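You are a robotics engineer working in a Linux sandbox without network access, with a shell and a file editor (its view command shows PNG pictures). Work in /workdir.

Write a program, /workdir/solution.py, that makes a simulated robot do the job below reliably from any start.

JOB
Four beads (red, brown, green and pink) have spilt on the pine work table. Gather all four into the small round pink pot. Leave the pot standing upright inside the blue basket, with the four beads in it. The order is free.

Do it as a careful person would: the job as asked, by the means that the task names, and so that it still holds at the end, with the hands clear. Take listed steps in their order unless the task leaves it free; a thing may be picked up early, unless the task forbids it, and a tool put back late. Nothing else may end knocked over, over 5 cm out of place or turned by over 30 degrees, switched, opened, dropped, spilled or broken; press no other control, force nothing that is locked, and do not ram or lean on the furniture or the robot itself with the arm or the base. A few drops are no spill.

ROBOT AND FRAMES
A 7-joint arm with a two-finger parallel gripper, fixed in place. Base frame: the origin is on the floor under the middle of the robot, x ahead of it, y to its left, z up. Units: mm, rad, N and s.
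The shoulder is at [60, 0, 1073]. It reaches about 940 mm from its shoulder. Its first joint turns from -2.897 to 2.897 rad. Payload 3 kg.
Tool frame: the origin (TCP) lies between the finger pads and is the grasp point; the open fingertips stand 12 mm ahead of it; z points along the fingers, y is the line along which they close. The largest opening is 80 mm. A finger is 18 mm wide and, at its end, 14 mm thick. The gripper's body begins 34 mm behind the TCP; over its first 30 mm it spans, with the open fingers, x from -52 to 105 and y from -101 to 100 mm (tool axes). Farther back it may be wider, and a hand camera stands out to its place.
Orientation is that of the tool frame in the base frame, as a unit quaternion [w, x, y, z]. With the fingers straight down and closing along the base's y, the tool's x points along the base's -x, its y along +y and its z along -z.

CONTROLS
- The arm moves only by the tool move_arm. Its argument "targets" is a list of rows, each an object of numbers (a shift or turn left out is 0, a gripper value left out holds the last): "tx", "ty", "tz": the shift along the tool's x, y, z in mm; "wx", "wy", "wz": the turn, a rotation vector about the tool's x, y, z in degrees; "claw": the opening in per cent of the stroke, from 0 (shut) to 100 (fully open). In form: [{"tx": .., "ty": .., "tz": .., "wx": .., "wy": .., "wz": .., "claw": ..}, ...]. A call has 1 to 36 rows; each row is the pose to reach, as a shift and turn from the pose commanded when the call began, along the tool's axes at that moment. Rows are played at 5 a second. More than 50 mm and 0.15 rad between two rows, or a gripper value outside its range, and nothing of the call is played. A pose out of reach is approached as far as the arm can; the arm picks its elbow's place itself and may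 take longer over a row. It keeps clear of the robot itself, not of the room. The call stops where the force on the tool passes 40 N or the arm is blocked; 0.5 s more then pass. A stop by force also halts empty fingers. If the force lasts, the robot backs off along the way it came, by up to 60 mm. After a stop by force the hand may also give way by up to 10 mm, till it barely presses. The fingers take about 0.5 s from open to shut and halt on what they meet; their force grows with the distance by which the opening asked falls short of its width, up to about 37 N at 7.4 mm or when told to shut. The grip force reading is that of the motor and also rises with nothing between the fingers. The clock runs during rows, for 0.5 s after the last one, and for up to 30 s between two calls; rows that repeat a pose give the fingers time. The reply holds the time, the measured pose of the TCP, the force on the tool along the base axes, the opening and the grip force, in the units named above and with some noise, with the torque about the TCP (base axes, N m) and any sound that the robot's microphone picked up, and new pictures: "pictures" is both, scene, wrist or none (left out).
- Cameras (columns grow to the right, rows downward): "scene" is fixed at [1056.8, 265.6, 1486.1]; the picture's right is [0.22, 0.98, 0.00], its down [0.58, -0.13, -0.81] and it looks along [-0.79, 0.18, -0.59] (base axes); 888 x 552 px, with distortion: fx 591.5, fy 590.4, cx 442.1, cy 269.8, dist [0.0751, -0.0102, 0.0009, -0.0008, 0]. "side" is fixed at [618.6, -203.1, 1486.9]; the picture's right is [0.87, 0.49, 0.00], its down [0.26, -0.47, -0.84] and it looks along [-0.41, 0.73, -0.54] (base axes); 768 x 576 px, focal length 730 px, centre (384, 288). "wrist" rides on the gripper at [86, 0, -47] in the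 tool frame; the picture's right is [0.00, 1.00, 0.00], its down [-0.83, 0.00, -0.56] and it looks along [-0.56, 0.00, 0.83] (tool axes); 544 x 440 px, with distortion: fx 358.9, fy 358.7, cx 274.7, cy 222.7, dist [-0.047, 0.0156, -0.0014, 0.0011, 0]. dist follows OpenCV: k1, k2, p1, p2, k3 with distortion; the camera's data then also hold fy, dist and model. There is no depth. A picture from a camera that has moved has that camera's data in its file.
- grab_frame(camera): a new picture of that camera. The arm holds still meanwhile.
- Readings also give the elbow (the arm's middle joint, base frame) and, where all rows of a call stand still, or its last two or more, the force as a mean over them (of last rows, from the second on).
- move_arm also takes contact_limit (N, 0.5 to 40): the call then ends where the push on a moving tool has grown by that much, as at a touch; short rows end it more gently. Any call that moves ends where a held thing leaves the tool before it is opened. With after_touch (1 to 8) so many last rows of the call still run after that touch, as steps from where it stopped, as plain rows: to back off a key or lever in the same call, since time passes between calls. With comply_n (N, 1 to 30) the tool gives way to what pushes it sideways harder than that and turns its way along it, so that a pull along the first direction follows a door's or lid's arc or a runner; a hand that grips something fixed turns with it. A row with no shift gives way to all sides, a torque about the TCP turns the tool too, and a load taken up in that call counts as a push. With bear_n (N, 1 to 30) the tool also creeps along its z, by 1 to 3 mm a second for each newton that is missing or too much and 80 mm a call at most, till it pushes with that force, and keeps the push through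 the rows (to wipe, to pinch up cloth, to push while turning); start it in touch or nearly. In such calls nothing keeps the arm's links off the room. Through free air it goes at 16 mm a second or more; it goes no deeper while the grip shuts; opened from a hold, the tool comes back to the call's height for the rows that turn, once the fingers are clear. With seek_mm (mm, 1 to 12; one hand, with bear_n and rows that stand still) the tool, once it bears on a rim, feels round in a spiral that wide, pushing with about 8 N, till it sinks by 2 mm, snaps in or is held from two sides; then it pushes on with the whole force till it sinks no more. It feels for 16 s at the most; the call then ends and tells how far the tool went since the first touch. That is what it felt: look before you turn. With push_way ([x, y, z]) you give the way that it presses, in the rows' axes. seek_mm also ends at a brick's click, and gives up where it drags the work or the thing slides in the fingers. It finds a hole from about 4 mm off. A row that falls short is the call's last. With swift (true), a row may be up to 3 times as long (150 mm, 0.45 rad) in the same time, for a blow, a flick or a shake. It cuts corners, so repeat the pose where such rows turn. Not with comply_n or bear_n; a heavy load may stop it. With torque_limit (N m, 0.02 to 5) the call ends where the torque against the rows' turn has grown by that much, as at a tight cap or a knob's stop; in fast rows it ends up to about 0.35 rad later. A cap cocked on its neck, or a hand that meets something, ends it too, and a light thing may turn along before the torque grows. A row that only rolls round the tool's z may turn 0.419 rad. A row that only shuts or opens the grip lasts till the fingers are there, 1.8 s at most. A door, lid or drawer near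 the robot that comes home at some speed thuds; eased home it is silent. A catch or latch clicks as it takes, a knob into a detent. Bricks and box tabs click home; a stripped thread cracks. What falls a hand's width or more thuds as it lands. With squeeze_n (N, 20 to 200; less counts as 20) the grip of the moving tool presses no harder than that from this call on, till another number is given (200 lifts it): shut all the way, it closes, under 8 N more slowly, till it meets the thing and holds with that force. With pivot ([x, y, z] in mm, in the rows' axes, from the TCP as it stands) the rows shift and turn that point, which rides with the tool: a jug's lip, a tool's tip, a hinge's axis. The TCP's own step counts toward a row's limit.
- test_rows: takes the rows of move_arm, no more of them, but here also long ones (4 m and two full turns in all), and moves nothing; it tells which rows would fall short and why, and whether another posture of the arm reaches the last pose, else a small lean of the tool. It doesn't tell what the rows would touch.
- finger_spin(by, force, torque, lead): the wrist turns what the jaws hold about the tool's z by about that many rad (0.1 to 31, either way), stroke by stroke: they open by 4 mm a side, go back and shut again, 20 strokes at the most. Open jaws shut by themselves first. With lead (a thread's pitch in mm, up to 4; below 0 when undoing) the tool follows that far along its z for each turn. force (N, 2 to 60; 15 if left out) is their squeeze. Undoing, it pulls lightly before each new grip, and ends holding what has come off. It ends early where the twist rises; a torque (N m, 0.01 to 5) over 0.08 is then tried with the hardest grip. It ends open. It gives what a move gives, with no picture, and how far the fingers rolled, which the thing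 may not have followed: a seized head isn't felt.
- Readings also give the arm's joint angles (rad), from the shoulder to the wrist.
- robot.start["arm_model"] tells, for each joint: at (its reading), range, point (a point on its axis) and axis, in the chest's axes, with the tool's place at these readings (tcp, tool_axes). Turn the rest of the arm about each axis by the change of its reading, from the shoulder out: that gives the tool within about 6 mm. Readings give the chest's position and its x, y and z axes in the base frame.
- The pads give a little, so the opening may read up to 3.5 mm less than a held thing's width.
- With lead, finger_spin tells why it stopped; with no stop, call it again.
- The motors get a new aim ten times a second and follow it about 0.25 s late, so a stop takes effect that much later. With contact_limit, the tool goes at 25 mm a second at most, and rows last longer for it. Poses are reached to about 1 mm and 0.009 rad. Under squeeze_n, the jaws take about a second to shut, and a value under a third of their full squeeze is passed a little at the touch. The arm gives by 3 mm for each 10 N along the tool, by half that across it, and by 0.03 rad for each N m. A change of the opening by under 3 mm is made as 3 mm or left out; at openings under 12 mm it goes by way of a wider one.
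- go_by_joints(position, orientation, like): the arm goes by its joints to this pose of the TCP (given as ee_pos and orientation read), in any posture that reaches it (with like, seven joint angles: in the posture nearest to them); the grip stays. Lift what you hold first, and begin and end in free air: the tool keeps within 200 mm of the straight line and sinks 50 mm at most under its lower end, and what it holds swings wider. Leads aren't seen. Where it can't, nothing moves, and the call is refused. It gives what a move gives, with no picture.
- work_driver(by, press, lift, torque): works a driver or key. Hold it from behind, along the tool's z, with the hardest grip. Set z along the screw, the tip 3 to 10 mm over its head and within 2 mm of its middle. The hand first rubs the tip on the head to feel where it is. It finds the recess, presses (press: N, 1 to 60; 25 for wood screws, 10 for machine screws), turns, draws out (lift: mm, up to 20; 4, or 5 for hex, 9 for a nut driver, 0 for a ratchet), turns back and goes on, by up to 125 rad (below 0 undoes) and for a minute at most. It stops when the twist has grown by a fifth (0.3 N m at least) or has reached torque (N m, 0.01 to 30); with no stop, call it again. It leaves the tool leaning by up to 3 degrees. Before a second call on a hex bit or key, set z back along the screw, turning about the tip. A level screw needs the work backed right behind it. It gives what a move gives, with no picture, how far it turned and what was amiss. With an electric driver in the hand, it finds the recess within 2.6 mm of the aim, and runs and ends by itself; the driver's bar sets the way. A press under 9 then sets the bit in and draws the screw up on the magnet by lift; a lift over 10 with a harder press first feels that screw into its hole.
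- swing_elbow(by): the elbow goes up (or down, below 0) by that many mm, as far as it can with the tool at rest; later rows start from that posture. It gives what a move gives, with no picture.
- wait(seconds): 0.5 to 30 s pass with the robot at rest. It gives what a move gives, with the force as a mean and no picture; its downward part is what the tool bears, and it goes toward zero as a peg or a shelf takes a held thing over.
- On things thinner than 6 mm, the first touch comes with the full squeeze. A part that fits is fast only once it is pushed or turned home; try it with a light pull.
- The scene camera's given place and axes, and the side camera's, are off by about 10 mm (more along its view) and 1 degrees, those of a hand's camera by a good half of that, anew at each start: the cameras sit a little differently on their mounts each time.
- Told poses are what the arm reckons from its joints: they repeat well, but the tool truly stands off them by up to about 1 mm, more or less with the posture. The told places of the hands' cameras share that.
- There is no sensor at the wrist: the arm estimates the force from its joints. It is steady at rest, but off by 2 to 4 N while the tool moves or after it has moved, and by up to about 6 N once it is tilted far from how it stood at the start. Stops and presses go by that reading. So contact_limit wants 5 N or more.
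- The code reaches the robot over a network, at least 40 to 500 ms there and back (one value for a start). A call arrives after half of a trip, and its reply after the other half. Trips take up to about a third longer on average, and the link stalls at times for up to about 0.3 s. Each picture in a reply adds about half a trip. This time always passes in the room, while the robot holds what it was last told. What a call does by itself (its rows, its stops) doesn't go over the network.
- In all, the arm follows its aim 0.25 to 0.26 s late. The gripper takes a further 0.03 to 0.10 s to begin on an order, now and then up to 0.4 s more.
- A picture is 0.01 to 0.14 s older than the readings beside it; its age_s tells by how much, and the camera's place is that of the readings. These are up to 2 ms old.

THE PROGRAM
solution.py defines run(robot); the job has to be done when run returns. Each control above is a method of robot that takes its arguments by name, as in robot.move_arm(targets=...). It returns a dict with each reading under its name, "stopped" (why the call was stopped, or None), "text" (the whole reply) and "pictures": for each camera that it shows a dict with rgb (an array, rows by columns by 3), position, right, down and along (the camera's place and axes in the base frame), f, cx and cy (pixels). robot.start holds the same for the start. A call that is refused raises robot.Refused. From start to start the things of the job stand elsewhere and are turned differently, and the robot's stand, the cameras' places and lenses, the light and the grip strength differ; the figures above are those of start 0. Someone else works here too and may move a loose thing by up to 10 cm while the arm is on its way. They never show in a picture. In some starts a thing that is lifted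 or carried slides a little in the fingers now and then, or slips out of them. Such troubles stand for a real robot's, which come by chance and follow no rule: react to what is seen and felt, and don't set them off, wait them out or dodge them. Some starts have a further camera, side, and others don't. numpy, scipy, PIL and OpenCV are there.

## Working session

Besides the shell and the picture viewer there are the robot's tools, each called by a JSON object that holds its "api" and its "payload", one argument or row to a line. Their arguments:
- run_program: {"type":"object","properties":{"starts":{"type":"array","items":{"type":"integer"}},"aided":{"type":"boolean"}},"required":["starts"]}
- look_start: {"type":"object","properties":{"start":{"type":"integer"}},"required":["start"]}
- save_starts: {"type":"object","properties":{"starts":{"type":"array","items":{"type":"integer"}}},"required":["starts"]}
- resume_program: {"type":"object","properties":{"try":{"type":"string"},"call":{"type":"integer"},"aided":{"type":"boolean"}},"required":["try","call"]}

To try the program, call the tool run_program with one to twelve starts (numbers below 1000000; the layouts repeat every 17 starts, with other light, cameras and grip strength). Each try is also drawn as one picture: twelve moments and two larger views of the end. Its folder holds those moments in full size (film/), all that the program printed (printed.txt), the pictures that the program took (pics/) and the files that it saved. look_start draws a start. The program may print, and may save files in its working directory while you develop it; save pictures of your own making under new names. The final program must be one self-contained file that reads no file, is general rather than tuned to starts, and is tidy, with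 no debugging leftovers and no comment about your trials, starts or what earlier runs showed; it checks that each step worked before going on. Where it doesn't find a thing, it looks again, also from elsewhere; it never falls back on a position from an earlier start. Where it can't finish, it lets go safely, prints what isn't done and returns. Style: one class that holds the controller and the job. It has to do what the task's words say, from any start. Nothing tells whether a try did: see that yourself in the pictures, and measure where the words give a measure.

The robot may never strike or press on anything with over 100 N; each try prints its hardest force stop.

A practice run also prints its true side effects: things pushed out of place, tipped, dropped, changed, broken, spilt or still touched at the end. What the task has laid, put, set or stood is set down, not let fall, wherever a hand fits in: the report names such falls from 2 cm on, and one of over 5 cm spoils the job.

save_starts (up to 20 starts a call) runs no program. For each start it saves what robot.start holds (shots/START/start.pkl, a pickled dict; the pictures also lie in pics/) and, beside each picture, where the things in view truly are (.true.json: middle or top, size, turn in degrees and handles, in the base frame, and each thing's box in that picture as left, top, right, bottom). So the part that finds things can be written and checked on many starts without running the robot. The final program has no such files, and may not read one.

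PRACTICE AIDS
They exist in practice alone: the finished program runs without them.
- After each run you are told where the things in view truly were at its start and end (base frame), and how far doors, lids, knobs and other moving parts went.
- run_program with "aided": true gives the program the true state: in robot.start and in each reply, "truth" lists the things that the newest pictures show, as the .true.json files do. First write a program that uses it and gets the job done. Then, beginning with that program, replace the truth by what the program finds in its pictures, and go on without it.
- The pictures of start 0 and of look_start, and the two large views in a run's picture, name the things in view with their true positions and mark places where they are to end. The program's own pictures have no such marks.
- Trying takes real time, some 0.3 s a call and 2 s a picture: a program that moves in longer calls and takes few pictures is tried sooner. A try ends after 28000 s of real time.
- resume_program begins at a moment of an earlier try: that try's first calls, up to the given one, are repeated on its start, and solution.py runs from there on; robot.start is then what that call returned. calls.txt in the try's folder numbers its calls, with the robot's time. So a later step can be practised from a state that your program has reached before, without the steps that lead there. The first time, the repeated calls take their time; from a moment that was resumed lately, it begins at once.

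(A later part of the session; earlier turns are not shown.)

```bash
        else:
            raise RuntimeError("the pot does not stand still")
        pose[:2] += shift
        if not self.descend(pose, 5.0) and self.pose[2] > pose[2] + 5:
            self.failed.append(pose)
            raise RuntimeError("the hand met something on its way down to the pot's rim")
        self.take("pot", (1.5, 8.0))
        return self.pose

    def put_pot(self, grip):
        poses, room = self.fits_in_basket(grip, self.places["pot"])
        poses = self.from_basket(poses, self.places["basket"])
        off_centre = np.linalg.norm(poses[:, :2] - self.places["basket"][:2], axis=1)
        pose = poses[self.choose(poses, room - 0.03 * off_centre - 0.01 * self.stretch(poses))]
        above = pose + (VESSELS["basket"]["height"] + 18) * UP
        self.travel(above)
        self.descend(pose - UP, 14.0)
        if self.pose[2] > pose[2] + 16:
            self.failed.append(pose)
            self.rise(above[2] - self.pose[2])
            raise RuntimeError("the hand met something on its way down into the basket")
        centre = to_base(self.pose, self.held[1]).mean(0)
        self.let_go(POT_OPENING)
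        self.settle("pot", np.array([*centre[:2], self.ground("pot", centre), 0.0]))
        self.rise(above[2] - self.pose[2])

    def stow_pot(self):
        """Stand the pot in the basket, first drawing that nearer if the hand cannot reach into it."""
        self.find("basket")
        place = self.plan_basket_place()
        if np.linalg.norm(place[:2] - self.places["basket"][:2]) > 1:
            if self.basket_home is None:
                self.basket_home = self.places["basket"]
            self.slide_basket(place)
        self.inspect_pot()
        self.put_pot(self.pick_pot())

    def basket_is_home(self):
        if self.basket_home is None:
            return True
        if "basket" not in self.places:
            return False
        off = self.places["basket"] - self.basket_home
        return np.linalg.norm(off[:2]) < 12 and abs(wrap(off[3], -90, 180)) < 6

    # ---------------------------------------------------------------- the job

    def recover(self):
        """Set down whatever is held on a free spot, open the fingers and lift the hand clear."""
        if self.held and self.held[0] != "basket":
            name, points = self.held
            shifts = np.array([(x, y, 0, 0, 0, 0) for x, y in product(range(-240, 241, 30), repeat=2)], float)
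            poses = self.pose + shifts
            poses[:, 2] += self.table_z - to_base(self.pose, points)[:, 2].min()
            fit = self.reachable(poses) & (self.on_map(self.edge_room, poses[:, :2]) > 70)
            room = self.room(poses + 0.5 * UP, np.vstack([hand_points(BEAD_OPENING), points]))
            pose = poses[np.where(fit, room - 0.01 * np.linalg.norm(shifts, axis=1), -np.inf).argmax()]
            self.travel(pose + 15 * UP)
            self.descend(pose, 15.0)
            centre = to_base(self.pose, points).mean(0)
            self.settle(name, np.array([*centre[:2], self.table_z, 0.0]))
        self.let_go(min(max(self.width + 5, POT_OPENING), FULL_OPENING))
        self.rise(max(self.table_z + 150 - self.pose[2], 0))

    def attempt(self, step, *arguments):
        """Do a step; if it fails, say why and make the hand safe. Tells whether it worked."""
        for action, values in ((step, arguments), (self.recover, ()), (self.recover, ())):
            try:
                action(*values)
                return action == step
            except (RuntimeError, self.robot.Refused) as trouble:
                print(f"Setback: {trouble}.")
        return False

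    def gather(self, bead):
        if "pot" not in self.places:
            self.find("pot")
        self.pick_bead(bead)
        if self.held:
            self.put_bead(bead)
        self.inspect_pot()

    def pot_is_stowed(self):
        return "pot" in self.places and self.within("basket", self.places["pot"])

    def run(self):
        if not self.attempt(self.survey):
            print("Not done: the survey failed, so nothing was moved.")
            return
        tries = dict.fromkeys((*BEADS, "pot", "basket"), 5)
        while True:
            loose = [bead for bead in BEADS if bead not in self.potted and tries[bead] > 0]
            if loose:
                bead = max(loose, key=lambda name: (name in self.places, tries[name]))
                tries[bead] -= 1 if bead in self.places else 3
                self.attempt(self.gather, bead)
            elif not self.pot_is_stowed() and tries["pot"] > 0:
                tries["pot"] -= 1
                self.attempt(self.stow_pot)
                self.attempt(self.inspect_pot)
            elif not self.basket_is_home() and tries["basket"] > 0:
                tries["basket"] -= 1
                if self.attempt(self.find, "basket"):
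                    self.attempt(self.slide_basket, self.basket_home)
                self.attempt(self.inspect_pot)
            else:
                break
        self.attempt(self.recover)
        missing = [f"the {bead} bead is not in the pot" for bead in BEADS if bead not in self.potted]
        missing += ["the pot is not in the basket"] * (not self.pot_is_stowed())
        missing += ["the basket is not back in its place"] * (not self.basket_is_home())
        print("Not done: " + "; ".join(missing) + "." if missing else "Done: the pot stands in the basket with all four beads.")


def run(robot):
    BeadJob(robot).run()
E
cat > dev/harness.py <<'E'


# ---- development harness (not part of the final program)
import pickle as _pk, time as _tm, traceback as _tb
np.set_printoptions(suppress=True, precision=1, linewidth=200)
class _Log:
    def __init__(s, robot):
        s.r = robot; s.Refused = robot.Refused; s.start = robot.start; s.calls = []; s.last = robot.start; s.events = []
        s.note('start', {}, robot.start)
    def note(s, name, kw, rep):
        lean = dict(rep); lean['pictures'] = {c: {**p, 'rgb': cv2.imencode('.png', p['rgb'])[1]} for c, p in rep.get('pictures', {}).items()}
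        s.calls.append((name, kw, lean))
        if 'ee_pos' in rep: s.last = rep
        if rep.get('stopped'): print('   STOP call', len(s.calls) - 1, rep['ee_pos'], rep['gripper_width'], rep['stopped'][:110])
        elif name == 'move_arm' and 'short' in rep['text']: print('   SHORT call', len(s.calls) - 1, rep['text'].split('\n')[-1][:200])
        if name == 'test_rows' and 'short' in rep['text']: print('   test:', rep['text'][:150])
        for line in rep['text'].split('\n'):
            if 'sound' in line or 'thud' in line: print('   SOUND call', len(s.calls) - 1, line)
    def __getattr__(s, name):
        def call(**kw):
            rep = getattr(s.r, name)(**kw); s.note(name, kw, rep); return rep
        return call
def _trace(name):
    inner = getattr(BeadJob, name)
    def outer(self, *a):
        out = inner(self, *a)
        L = self.robot
        if name == 'calibrate': print('  calibrate', self.table_z.round(2), self.mount.round(2), {k: v[:2] for k, v in self.places.items()})
        elif name == 'take': print(f'  [{len(L.calls)-1} t={L.last["time"]}] take', a[0], self.pose, self.width, self.places[a[0]])
        elif name == 'let_go': print(f'  [{len(L.calls)-1}] let_go', self.pose)
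        elif name == 'inspect_pot': print(f'  [{len(L.calls)-1}] in pot', self.places['pot'], {k: (self.places[k] - self.places['pot'])[:2] for k in self.potted})
        elif name == 'plan_basket_place': print('  basket', self.places['basket'], '->', out)
        elif name == 'survey': print(f'  [{len(L.calls)-1}] surveyed', len(self.views), self.places.get('basket'))
        return out
    setattr(BeadJob, name, outer)
for _n in 'calibrate take let_go inspect_pot plan_basket_place survey'.split(): _trace(_n)
def run(robot):
    log = _Log(robot); t0 = _tm.process_time()
    try:
        BeadJob(log).run()
    finally:
        print('cpu', round(_tm.process_time() - t0)); _pk.dump(log.calls, open('log.pkl', 'wb'))
E
cat dev/job.py dev/harness.py > solution.py; df -h /workdir | tail -1
cat > dev/t_start.py <<'E'
import sys; sys.path.insert(0,'/workdir/dev')
from util import tile
from job import *
import pickle,types,time
out=[]
for i in range(34):
    s=pickle.load(open(f'shots/{i}/start.pkl','rb'))
    j=BeadJob(types.SimpleNamespace(start=s))
    v=j.make_view(s['pictures']['scene'],False); p=pine_colour([v['tone']]); j.outline_table([j.label(v,p)])
    im=np.dstack([(j.edge_room>0)*120,j.sample(v,v['clean'],j.cells.reshape(-1,2),750).reshape(740,740)*160,0*j.edge_room]).astype(np.uint8)
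    for t,*_ in j.survey_plan(0): cv2.circle(im,tuple(((t-j.cells[0,0])/3).astype(int)),9,(0,0,255),-1)
    cv2.circle(im,(370,370),313,(255,255,255),2)
    im=cv2.resize(im[::-1][:500,240:].copy(),(220,220),interpolation=cv2.INTER_AREA); cv2.putText(im,str(i),(5,210),0,.6,(0,255,255),1); out.append(im)
tile(out,7,'pics/tables.png')
E
python3 dev/t_start.py
```

```text
/dev/vda        252G  1.8G   80G   3% /
```

View /workdir/pics/tables.png

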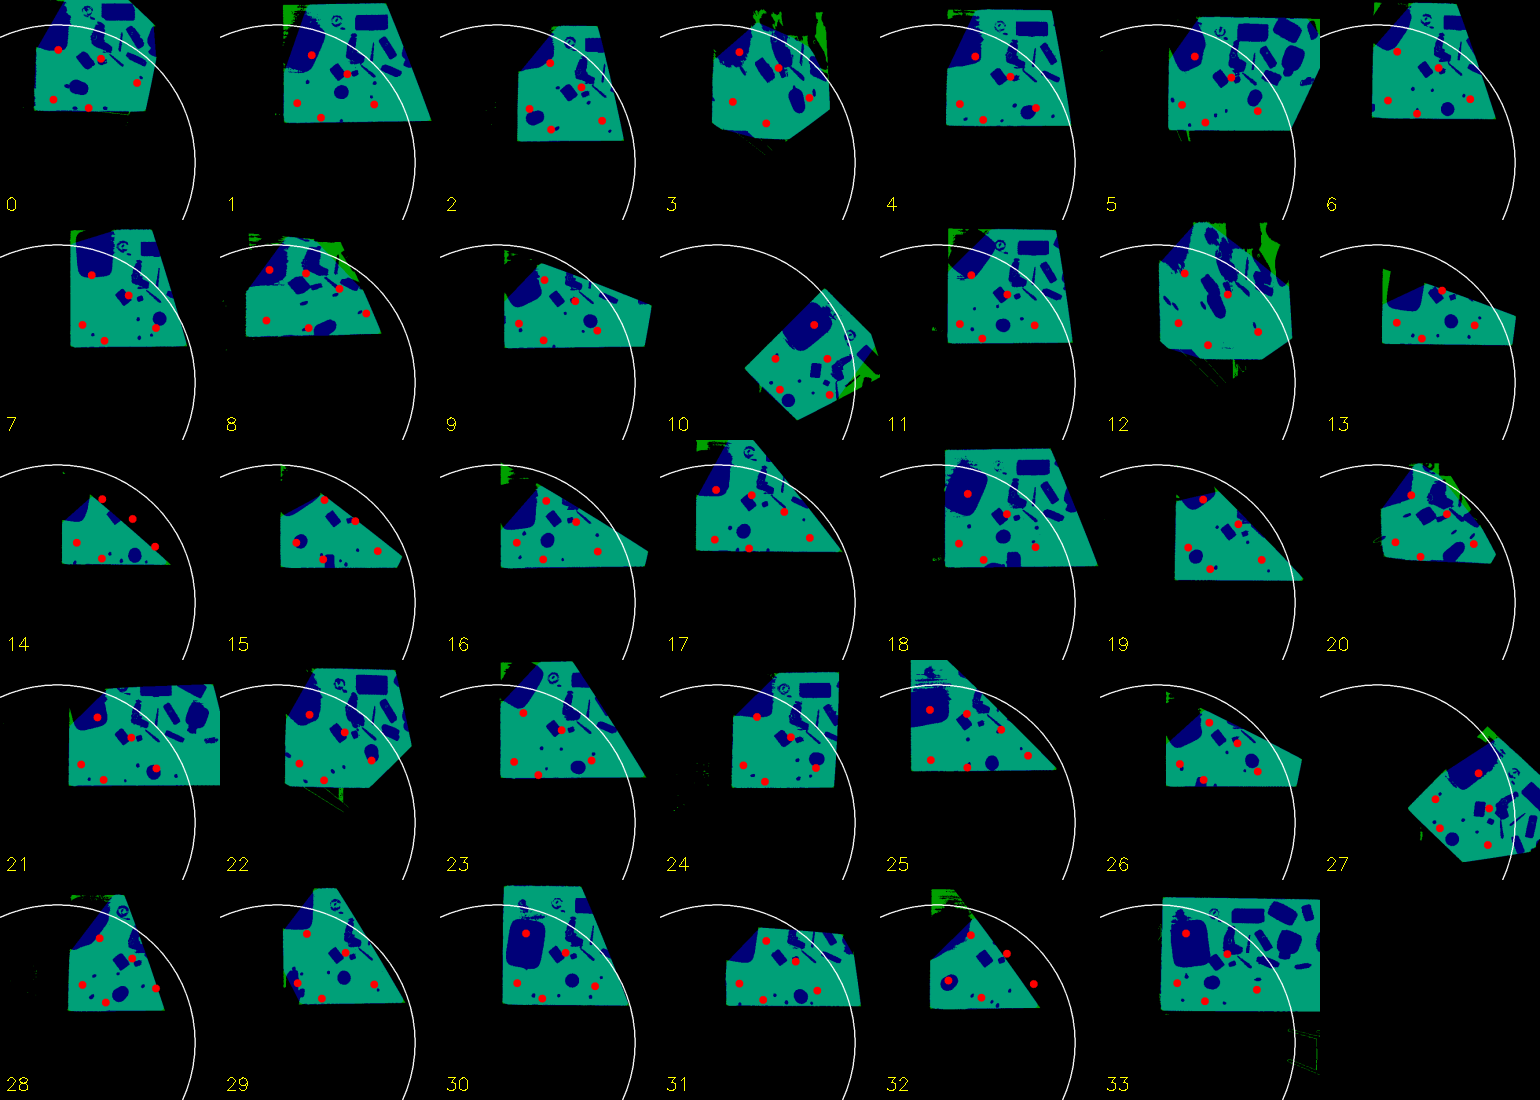

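```bash
cd /workdir && wc -l dev/job.py dev/harness.py && cat dev/job.py | sed -n 1,420p
```

```text
 1013 dev/job.py
   42 dev/harness.py
 1055 total
"""Gather four spilt beads into the pink pot and stand the pot in the blue basket.

Lengths are in mm and angles in degrees. A tool pose is (x, y, z, yaw, roll, pitch): with no roll
and pitch the fingers point down; roll leans them along the closing line, pitch raises the camera.
A thing's place is (x, y, z of its foot, yaw). A step that fails raises RuntimeError.
"""
from itertools import product

import cv2
import numpy as np
from scipy.optimize import least_squares
from scipy.spatial.transform import Rotation

# Colours as (log red/green, log blue/green) less those of the pine; shadows hardly change them.
PALETTE = {
    "pine": (0.0, 0.0), "grey": (-0.15, 0.28), "pale blue": (-0.33, 0.42), "orange": (0.5, -0.65),
    "ochre": (0.05, -0.55), "pot": (0.09, 0.36), "basket": (-0.55, 0.52), "red": (1.0, 0.33),
    "brown": (0.32, -0.16), "green": (-0.53, -0.98), "pink": (0.18, 0.21),
}
LABEL = {name: index for index, name in enumerate(PALETTE)}
BEADS = ("red", "brown", "green", "pink")
BEAD_RADIUS, BEAD_HEIGHT = 9.5, 16.0

# Vessels: a rim with rounded corners, and walls that draw in by `taper` toward the foot.
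VESSELS = {
    "pot": dict(half=(43.0, 43.0), corner=43.0, height=40.0, taper=3.5, wall=3.2, floor=4.0),
    "basket": dict(half=(102.0, 138.0), corner=53.0, height=105.0, taper=20.0, wall=8.0, floor=4.0),
}

USUAL_TABLE_HEIGHT = 750.0       # a first guess; the height is measured
CELL, MAP_CELLS = 3.0, 740       # the map of the table, centred on the shoulder
LEVELS = np.arange(1.0, 116.0, 6.0)
WRIST_BACK, WRIST_ASIDE, WRIST_REACH = 207.0, 88.0, 710.0
TWIST_RANGE = (-190.0, 100.0)    # the hand's turn against the arm that the last joint allows
CAMERA_PLACE, CAMERA_AXIS = np.array([86.0, 0.0, -47.0]), np.array([-0.562, 0.0, 0.827])
FULL_OPENING, BEAD_OPENING, RELEASE_OPENING, POT_OPENING, BASKET_OPENING = 80.0, 30.0, 22.5, 14.0, 30.0
POT_PITCH = 20.0                 # keeps the camera over the basket's rim
MARGINS = (0.0, 1.5, 3.0, 5.0, 8.0, 12.0, 16.0)
UP = np.array([0.0, 0.0, 1.0, 0.0, 0.0, 0.0])


def wrap(angle, low=-180.0, turn=360.0):
    return (angle - low) % turn + low


def heading(angle):
    return np.stack([np.cos(np.radians(angle)), np.sin(np.radians(angle))], -1)


def spin(xy, angle):
    """Points of the plane, turned about its origin."""
    cos, sin = heading(angle)
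    return np.asarray(xy) @ np.array([[cos, sin], [-sin, cos]])


def tool_axes(poses):
    return Rotation.from_euler("ZXY", np.asarray(poses)[..., 3:] + (0, 0, 180), degrees=True).as_matrix()


def to_base(poses, points):
    """Points that ride with the tool, in the base frame, for one pose or many."""
    return points @ np.swapaxes(tool_axes(poses), -1, -2) + np.asarray(poses)[..., None, :3]


def box_points(low, high, step):
    """Points on the faces of a box."""
    ticks = [np.linspace(a, b, int(np.ceil((b - a) / step)) + 1) for a, b in zip(low, high)]
    points = np.array(list(product(*ticks)))
    return points[((points == low) | (points == high)).any(1)]


def finger_points(opening):
    """Points on the two fingers, which bend outward behind their pads."""
    points = box_points((-9, 0, -34), (9, 14.5, 12), 4.0)
    points[:, 1] += opening / 2 + np.interp(points[:, 2], (-21, -6), (11, 0))
    return np.array([points, points * (1, -1, 1)])


BODY = np.vstack([
    box_points((-20, -102, -64), (20, 102, -34), 7.0), box_points((-20, -102, -135), (20, 102, -64), 14.0),
    box_points((-52, -17, -82), (-28, 17, -44), 8.0), box_points((75, -14, -85), (112, 14, -48), 9.0),
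    box_points((30, -6, -98), (75, 6, -70), 12.0), box_points((-46, -46, -200), (46, 46, -105), 23.0),
])
BEAD_SHAPE = np.vstack([np.column_stack([radius * heading(np.arange(0, 360, 20)), np.full(18, height)])
                        for radius, height in ((5, 0), (8.6, 4), (9.5, 8), (8.6, 12), (5, 16))])


def hand_points(*openings):
    return np.vstack([BODY] + [finger_points(opening).reshape(-1, 3) for opening in openings])


def shape_points(name, place):
    """Points whose convex hull is a bead or a vessel standing at a place."""
    points = BEAD_SHAPE
    if name in VESSELS:
        vessel, ways = VESSELS[name], heading(np.arange(2.5, 360, 5))
        rim = np.sign(ways) * (np.array(vessel["half"]) - vessel["corner"]) + vessel["corner"] * ways
        points = np.vstack([np.column_stack([rim, np.full(len(rim), vessel["height"])]),
                            np.column_stack([rim - vessel["taper"] * ways, np.zeros(len(rim))])])
    return np.column_stack([spin(points[:, :2], place[3]), points[:, 2]]) + place[:3]


def rim_distance(name, place, xy):
    """How far points lie outside a vessel's rim, seen from above (below 0 inside it)."""
    vessel = VESSELS[name]
    over = np.abs(spin(xy - place[:2], -place[3])) - vessel["half"] + vessel["corner"]
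    return np.linalg.norm(np.maximum(over, 0), axis=-1) + np.minimum(over.max(-1), 0) - vessel["corner"]


def vessel_skyline(name, place, xy, margin):
    """How low a point may come down at xy and still keep the margin from a vessel's wall."""
    vessel, outside = VESSELS[name], rim_distance(name, place, xy)
    inside = -outside - vessel["wall"] - margin
    wall = np.maximum(vessel["height"] * (1 - inside / vessel["taper"]), vessel["floor"])
    top = place[2] + np.where(inside < 0, vessel["height"] + margin, wall)
    return np.where(outside > margin, -np.inf, top)


def wall_slope(name):
    return np.degrees(np.arctan2(VESSELS[name]["taper"], VESSELS[name]["height"]))


def disc(radius):
    return cv2.getStructuringElement(cv2.MORPH_ELLIPSE, (2 * radius + 1, 2 * radius + 1))


def filled(shape, outline):
    """A mask of the convex hull of some pixels."""
    mask = np.zeros(shape, np.uint8)
    corners = np.round(np.clip(outline, -4000, 4000) * 16).astype(np.int32)
    return cv2.fillConvexPoly(mask, cv2.convexHull(corners), 1, shift=4) > 0


def blobs(mask, least_area):
    """The outlines of a mask's patches, without specks and thin fringes."""
    mask = cv2.morphologyEx(mask.astype(np.uint8), cv2.MORPH_OPEN, disc(2))
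    outlines, _ = cv2.findContours(mask, cv2.RETR_EXTERNAL, cv2.CHAIN_APPROX_NONE)
    return [outline[:, 0] for outline in outlines if cv2.contourArea(outline) >= least_area]


def pine_colour(tones):
    """The colour of the table in some pictures: the yellowest large cluster of bright pixels."""
    pixels = np.vstack([tone[::4, ::4].reshape(-1, 3) for tone in tones])
    pixels = pixels[pixels[:, 2] > np.percentile(pixels[:, 2], 30)]
    warmth = pixels[:, 0] - pixels[:, 1]
    low, high = np.percentile(warmth, (85, 95))
    colour = np.median(pixels[(warmth >= low) & (warmth <= high)], 0)
    for _ in range(5):
        colour = np.median(pixels[np.linalg.norm(pixels[:, :2] - colour[:2], axis=1) < 0.07], 0)
    return colour


def classify(tone, pine):
    """The palette's nearest colour for each pixel, or -1 where none is near."""
    colours = np.array(list(PALETTE.values()), np.float32)
    gaps = np.linalg.norm(tone[..., None, :2] - pine[:2] - colours, axis=-1)
    nearest = gaps.argmin(-1)
    return np.where(gaps.min(-1) < 0.15 + 0.3 * np.linalg.norm(colours, axis=1)[nearest], nearest, -1)


class BeadJob:
    """The controller: what it knows of the table, how it moves the arm, and the job itself."""

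    def __init__(self, robot):
        self.robot = robot
        start = robot.start
        self.shoulder = start["chest position"] + np.array(start["arm_model"]["point"][0]) @ start["chest axes"]
        self.read(start)
        self.mount = np.zeros(6)         # the hand camera's true place and turn against the told ones
        self.table_z = USUAL_TABLE_HEIGHT
        self.pine = None                 # the table's colour in the hand camera
        self.views = []                  # the hand camera's views from high up
        ticks = (np.arange(MAP_CELLS) - MAP_CELLS / 2) * CELL
        self.cells = np.stack(np.meshgrid(ticks, ticks), -1) + self.shoulder[:2]
        self.edge_room = None            # each cell's distance from the table's edge, below 0 off it
        self.solid = np.ones((len(LEVELS), MAP_CELLS, MAP_CELLS), bool)
        self.places = {}                 # where the beads, the pot and the basket were last seen
        self.potted = set()
        self.pot_shifted = False         # whether the beads may lie otherwise in the pot than was seen
        self.basket_home = None
        self.held = None                 # the held thing's name and its points in the tool frame
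        self.failed = []                 # poses at which a grip or a descent failed

    # ---------------------------------------------------------------- moving

    def read(self, reply):
        w, x, y, z = reply["orientation"]
        yaw, roll, pitch = Rotation.from_quat([x, y, z, w]).as_euler("ZXY", degrees=True)
        self.pose = np.array([*reply["ee_pos"], yaw, roll, wrap(pitch - 180)])
        self.width = reply["gripper_width"]

    def polar(self, poses):
        """Poses as (radius, azimuth, z, twist, roll, pitch) about the shoulder."""
        out = np.array(poses, float)
        away = out[..., :2] - self.shoulder[:2]
        out[..., 0] = np.linalg.norm(away, axis=-1)
        out[..., 1] = np.degrees(np.arctan2(away[..., 1], away[..., 0]))
        out[..., 3] = wrap(out[..., 1] - out[..., 3], -225.0)
        return out

    def cartesian(self, polar):
        out = np.array(polar, float)
        out[..., 3] = out[..., 1] - out[..., 3]
        out[..., :2] = self.shoulder[:2] + out[..., :1] * heading(out[..., 1])
        return out

    def stretch(self, poses):
        """How far the wrist joint is from the shoulder."""
        along = tool_axes(poses)[..., 2]
        away = np.asarray(poses)[..., :3] - WRIST_BACK * along - self.shoulder
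        axial = (away * along).sum(-1)
        return np.hypot(axial, np.sqrt((away ** 2).sum(-1) - axial ** 2) - WRIST_ASIDE)

    def reachable(self, poses):
        twist = self.polar(poses)[..., 3]
        return (self.stretch(poses) <= WRIST_REACH) & (twist >= TWIST_RANGE[0]) & (twist <= TWIST_RANGE[1])

    def drawn_in(self, poses):
        """The poses, each moved toward the shoulder as far as it takes to reach it."""
        polar = self.polar(poses)
        for _ in range(6):
            polar[..., 0] -= np.maximum(self.stretch(self.cartesian(polar)) - WRIST_REACH, 0)
        return self.cartesian(polar)

    def rows(self, poses):
        """Poses as shifts and turns of the tool from where it stands."""
        axes, rows, last = tool_axes(self.pose), [], np.zeros(3)
        for pose in poses:
            turn = Rotation.from_matrix(axes.T @ tool_axes(pose)).as_rotvec(degrees=True)
            if np.linalg.norm(turn - last) > 180:
                turn *= 1 - 360 / np.linalg.norm(turn)
            values = [*((pose[:3] - self.pose[:3]) @ axes), *turn]
            rows.append({key: float(value) for key, value in zip(("tx", "ty", "tz", "wx", "wy", "wz"), values)})
            last = turn
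        return rows

    def play(self, waypoints, step, turn=7.0, **options):
        """Go straight from waypoint to waypoint; tells whether nothing stopped the arm."""
        poses = [self.pose]
        for waypoint in waypoints:
            last = poses[-1]
            change = np.concatenate([waypoint[:3] - last[:3], wrap(waypoint[3:] - last[3:])])
            count = int(max(np.linalg.norm(change[:3]) / step, np.abs(change[3:]).sum() / turn)) + 1
            poses += [last + change * (k + 1) / count for k in range(count)]
        poses = poses[1:] + poses[-1:]
        for batch in np.array_split(poses, (len(poses) + 23) // 24):
            reply = self.robot.move_arm(targets=self.rows(batch), **options)
            self.read(reply)
            if self.held and self.width < 1.0:
                name, self.held = self.held[0], None
                self.places[name] = np.array([*self.pose[:2], self.table_z, self.places[name][3]])
                raise RuntimeError(f"the {self.title(name)} slipped out of the fingers")
            if reply["stopped"] or np.linalg.norm(self.pose[:3] - batch[-1][:3]) > 8:
                return False
        return True

    def grip(self, opening):
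        self.read(self.robot.move_arm(targets=[{"claw": 100 * opening / FULL_OPENING}] * 3))

    def arc(self, goal, count=None):
        """Poses from here to the goal on a curve round the shoulder."""
        start, end = self.polar(self.pose), self.polar(goal)
        change = np.abs(end - start)
        length = np.hypot(change[0], np.radians(change[1]) * max(start[0], end[0]))
        count = count or int(max(length / 18, (change[1] + change[3:].sum()) / 6)) + 2
        return self.drawn_in(self.cartesian(np.linspace(start, end, count)))

    def travel(self, goal):
        """Go to a pose over whatever stands on the way. A load is carried slowly and low."""
        path, points = self.arc(goal), hand_points(self.width)
        if self.held:
            points = np.vstack([points, self.held[1]])
            margin = 18.0 if self.held[0] == "pot" else 7.0
            floor = self.lowest(path, points, margin, over_table=14.0)
        else:
            floor = np.maximum(self.lowest(path, points, 25.0, over_table=35.0), path[:, 2])
        apart = np.abs(np.arange(len(path))[:, None] - np.arange(len(path)))
        path[:, 2] = (floor - 25.0 * np.maximum(apart - 1, 0)).max(1)
        path = self.drawn_in(path)
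        if self.held:
            arrived = self.play([path[0], *path, path[-1], goal], 20.0)
        else:
            arrived = self.play([path[0], *path[:-1:2], path[-1], path[-1], goal], 45.0)
        if not arrived:
            self.failed.append(goal)
            raise RuntimeError("the arm did not get to where it was sent")

    def descend(self, goal, slow):
        """Come down to a pose, feeling for a touch, and creep over the last `slow` mm."""
        goal = np.array(goal)
        return (self.play([goal + max(self.pose[2] - goal[2], slow) * UP, goal + slow * UP], 5.0, contact_limit=8)
                and self.play([goal], 1.2, contact_limit=8))

    def rise(self, by):
        if not self.play([self.drawn_in(self.pose + by * UP)], 12.0):
            raise RuntimeError("the hand could not rise")

    def choose(self, poses, scores):
        """The best of the poses that the arm can come down to from above."""
        scores = np.where(self.reachable(poses), scores, -np.inf)
        scores -= 0.004 * np.abs(self.polar(poses)[:, 3] - self.polar(self.pose)[3])
        for bad in self.failed:
            near = np.linalg.norm(poses[:, :2] - bad[:2], axis=1) < 12
            scores -= 8.0 * (near & (np.abs(wrap(poses[:, 3] - bad[3])) < 25))
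        for _ in range(15):
            best = scores.argmax()
            if scores[best] == -np.inf:
                break
            path = [*self.arc(poses[best] + 60 * UP, 24)[1:], poses[best]]
            if "would fall short" not in self.robot.test_rows(targets=self.rows(path))["text"]:
                return best
            scores[np.abs(wrap(poses[:, 3:] - poses[best, 3:])).max(1) < 8] = -np.inf
        raise RuntimeError("no pose in reach fits")

    # ---------------------------------------------------------------- cameras

    def make_view(self, picture, on_hand):
        light = np.log(cv2.GaussianBlur(picture["rgb"].astype(np.float32), (0, 0), 1.0) + 4)
        return dict(
            tone=np.dstack([light[..., 0] - light[..., 1], light[..., 2] - light[..., 1], light.mean(-1)]),
            position=np.array(picture["position"]),
            axes=np.column_stack([picture["right"], picture["down"], picture["along"]]),
            lens=np.array([[picture["f"], 0, picture["cx"]],
                           [0, picture.get("fy", picture["f"]), picture["cy"]], [0, 0, 1]]),
            dist=np.array(picture.get("dist", np.zeros(5)), float),
            fingers=[to_base(self.pose, finger) for finger in finger_points(self.width)] if on_hand else [])

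    def camera(self, view):
        if not view["fingers"]:
            return view["position"], view["axes"]
        turn = Rotation.from_rotvec(self.mount[3:], degrees=True).as_matrix()
        return view["position"] + view["axes"] @ self.mount[:3], view["axes"] @ turn

    def project(self, view, points):
        """The pixels at which points show; far outside the picture for those behind the camera."""
        position, axes = self.camera(view)
        local = (np.asarray(points) - position) @ axes
        flat = local[..., :2] / np.maximum(local[..., 2:], 1.0)
        x, y = flat[..., 0], flat[..., 1]
        k1, k2, p1, p2, k3 = view["dist"]
        square = np.minimum(x * x + y * y, 2.0)
        gain = 1 + square * (k1 + square * (k2 + square * k3))
        skew = 2 * np.clip(p1 * y + p2 * x, -0.02, 0.02)
        bent = flat * (gain + skew)[..., None] + square[..., None] * (p2, p1)
        return bent * np.diag(view["lens"])[:2] + view["lens"][:2, 2]

    def locate(self, view, pixel, z):
        """The point at a height that shows at a pixel."""
        position, axes = self.camera(view)
        flat = cv2.undistortPoints(np.array([[pixel]], float), view["lens"], view["dist"])[0, 0]
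        ray = axes @ (*flat, 1.0)
        return position + ray * (z - position[2]) / min(ray[2], -0.05)

    def label(self, view, pine):
        """Add to a view its pixels' colours, and which of them neither a finger nor the border hides."""
        shape = view["tone"].shape[:2]
        hidden = np.ones(shape, np.uint8)
        hidden[3:-3, 3:-3] = 0
        for finger in view["fingers"]:
            for part in np.array_split(finger[np.argsort(-finger[:, 2])], 6):
                hidden |= cv2.dilate(filled(shape, self.project(view, part)).astype(np.uint8), disc(12))
        view["open"] = hidden == 0
        view["labels"] = classify(view["tone"], pine)
        view["bare"] = (view["labels"] == LABEL["pine"]) & (view["tone"][..., 2] > pine[2] - 1.6) & view["open"]
        view["clean"] = view["bare"] & (np.linalg.norm(view["tone"][..., :2] - pine[:2], axis=-1) < 0.085)
        return view

    def sample(self, view, mask, xy, z):
        """A mask's values where the points at xy and height z show; False outside the picture."""
        pixels = np.rint(self.project(view, np.column_stack([xy, np.full(len(xy), z)])))
        column, row = np.clip(pixels, 0, np.array(mask.shape[::-1]) - 1).astype(int).T
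        return (mask & view["open"])[row, column]

    def shoot(self):
        return self.make_view(self.robot.grab_frame(camera="wrist")["pictures"]["wrist"], True)

    def aim(self, target, distance, twists=range(-180, 91, 30), pitch=30.0):
        """Point the hand camera at a spot, turning the hand no more than the arm's reach asks for."""
        azimuth = self.polar([*target[:2], 0, 0, 0, 0])[1]
        poses = np.array([[0, 0, 0, azimuth - twist, 0, pitch] for twist in twists], float)
        poses[:, :3] = (*target[:2], self.table_z) - tool_axes(poses) @ (CAMERA_PLACE + distance * CAMERA_AXIS)
        if self.pine is not None:
            poses[:, 2] = np.maximum(poses[:, 2], self.lowest(poses, hand_points(self.width), 25.0))
        near = self.drawn_in(poses)
        cost = np.linalg.norm(near - poses, axis=1) if len(poses) == 0 else np.linalg.norm((near - poses)[:, :2], axis=1)
        cost += 0.1 * np.abs(self.polar(near)[:, 3] - self.polar(self.pose)[3])
        for bad in self.failed:
            cost += 50.0 * (np.linalg.norm(near[:, :3] - bad[:3], axis=1) < 15)
        self.travel(near[cost.argmin()])

    # ---------------------------------------------------------------- finding things

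    @staticmethod
    def title(name):
        return f"{name} bead" if name in BEADS else name

    def within(self, vessel, xy):
        return vessel in self.places and rim_distance(vessel, self.places[vessel], np.asarray(xy[:2])) < -10

    def ground(self, name, xy):
        """The height of what a thing at xy stands on."""
        below = {"basket": (), "pot": ("basket",)}.get(name, ("basket", "pot"))
        return self.table_z + sum(VESSELS[vessel]["floor"] for vessel in below if self.within(vessel, xy))

    def match(self, view, outline, name, place):
        """How well a patch covers a thing's silhouette, and how much of that silhouette is in view."""
        pixels = self.project(view, shape_points(name, place))
        model = filled(view["open"].shape, pixels) & view["open"]
        patch = cv2.fillPoly(np.zeros(model.shape, np.uint8), [outline], 1).astype(bool) & view["open"]
        whole = cv2.contourArea(cv2.convexHull(pixels.astype(np.float32)))
        return (model & patch).sum() / max((model | patch).sum(), 1), min(model.sum() / max(whole, 1), 1.0)

    def spot_bead(self, view, name, outline):
        centre = cv2.moments(outline)
        pixel = np.array([centre["m10"], centre["m01"]]) / centre["m00"]
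        z = self.ground(name, self.locate(view, pixel, self.table_z + BEAD_HEIGHT / 2))
        place = np.array([*self.locate(view, pixel, z + BEAD_HEIGHT / 2)[:2], z, 0.0])
        return place, *self.match(view, outline, name, place)

    def spot_vessel(self, view, name, outline):
```

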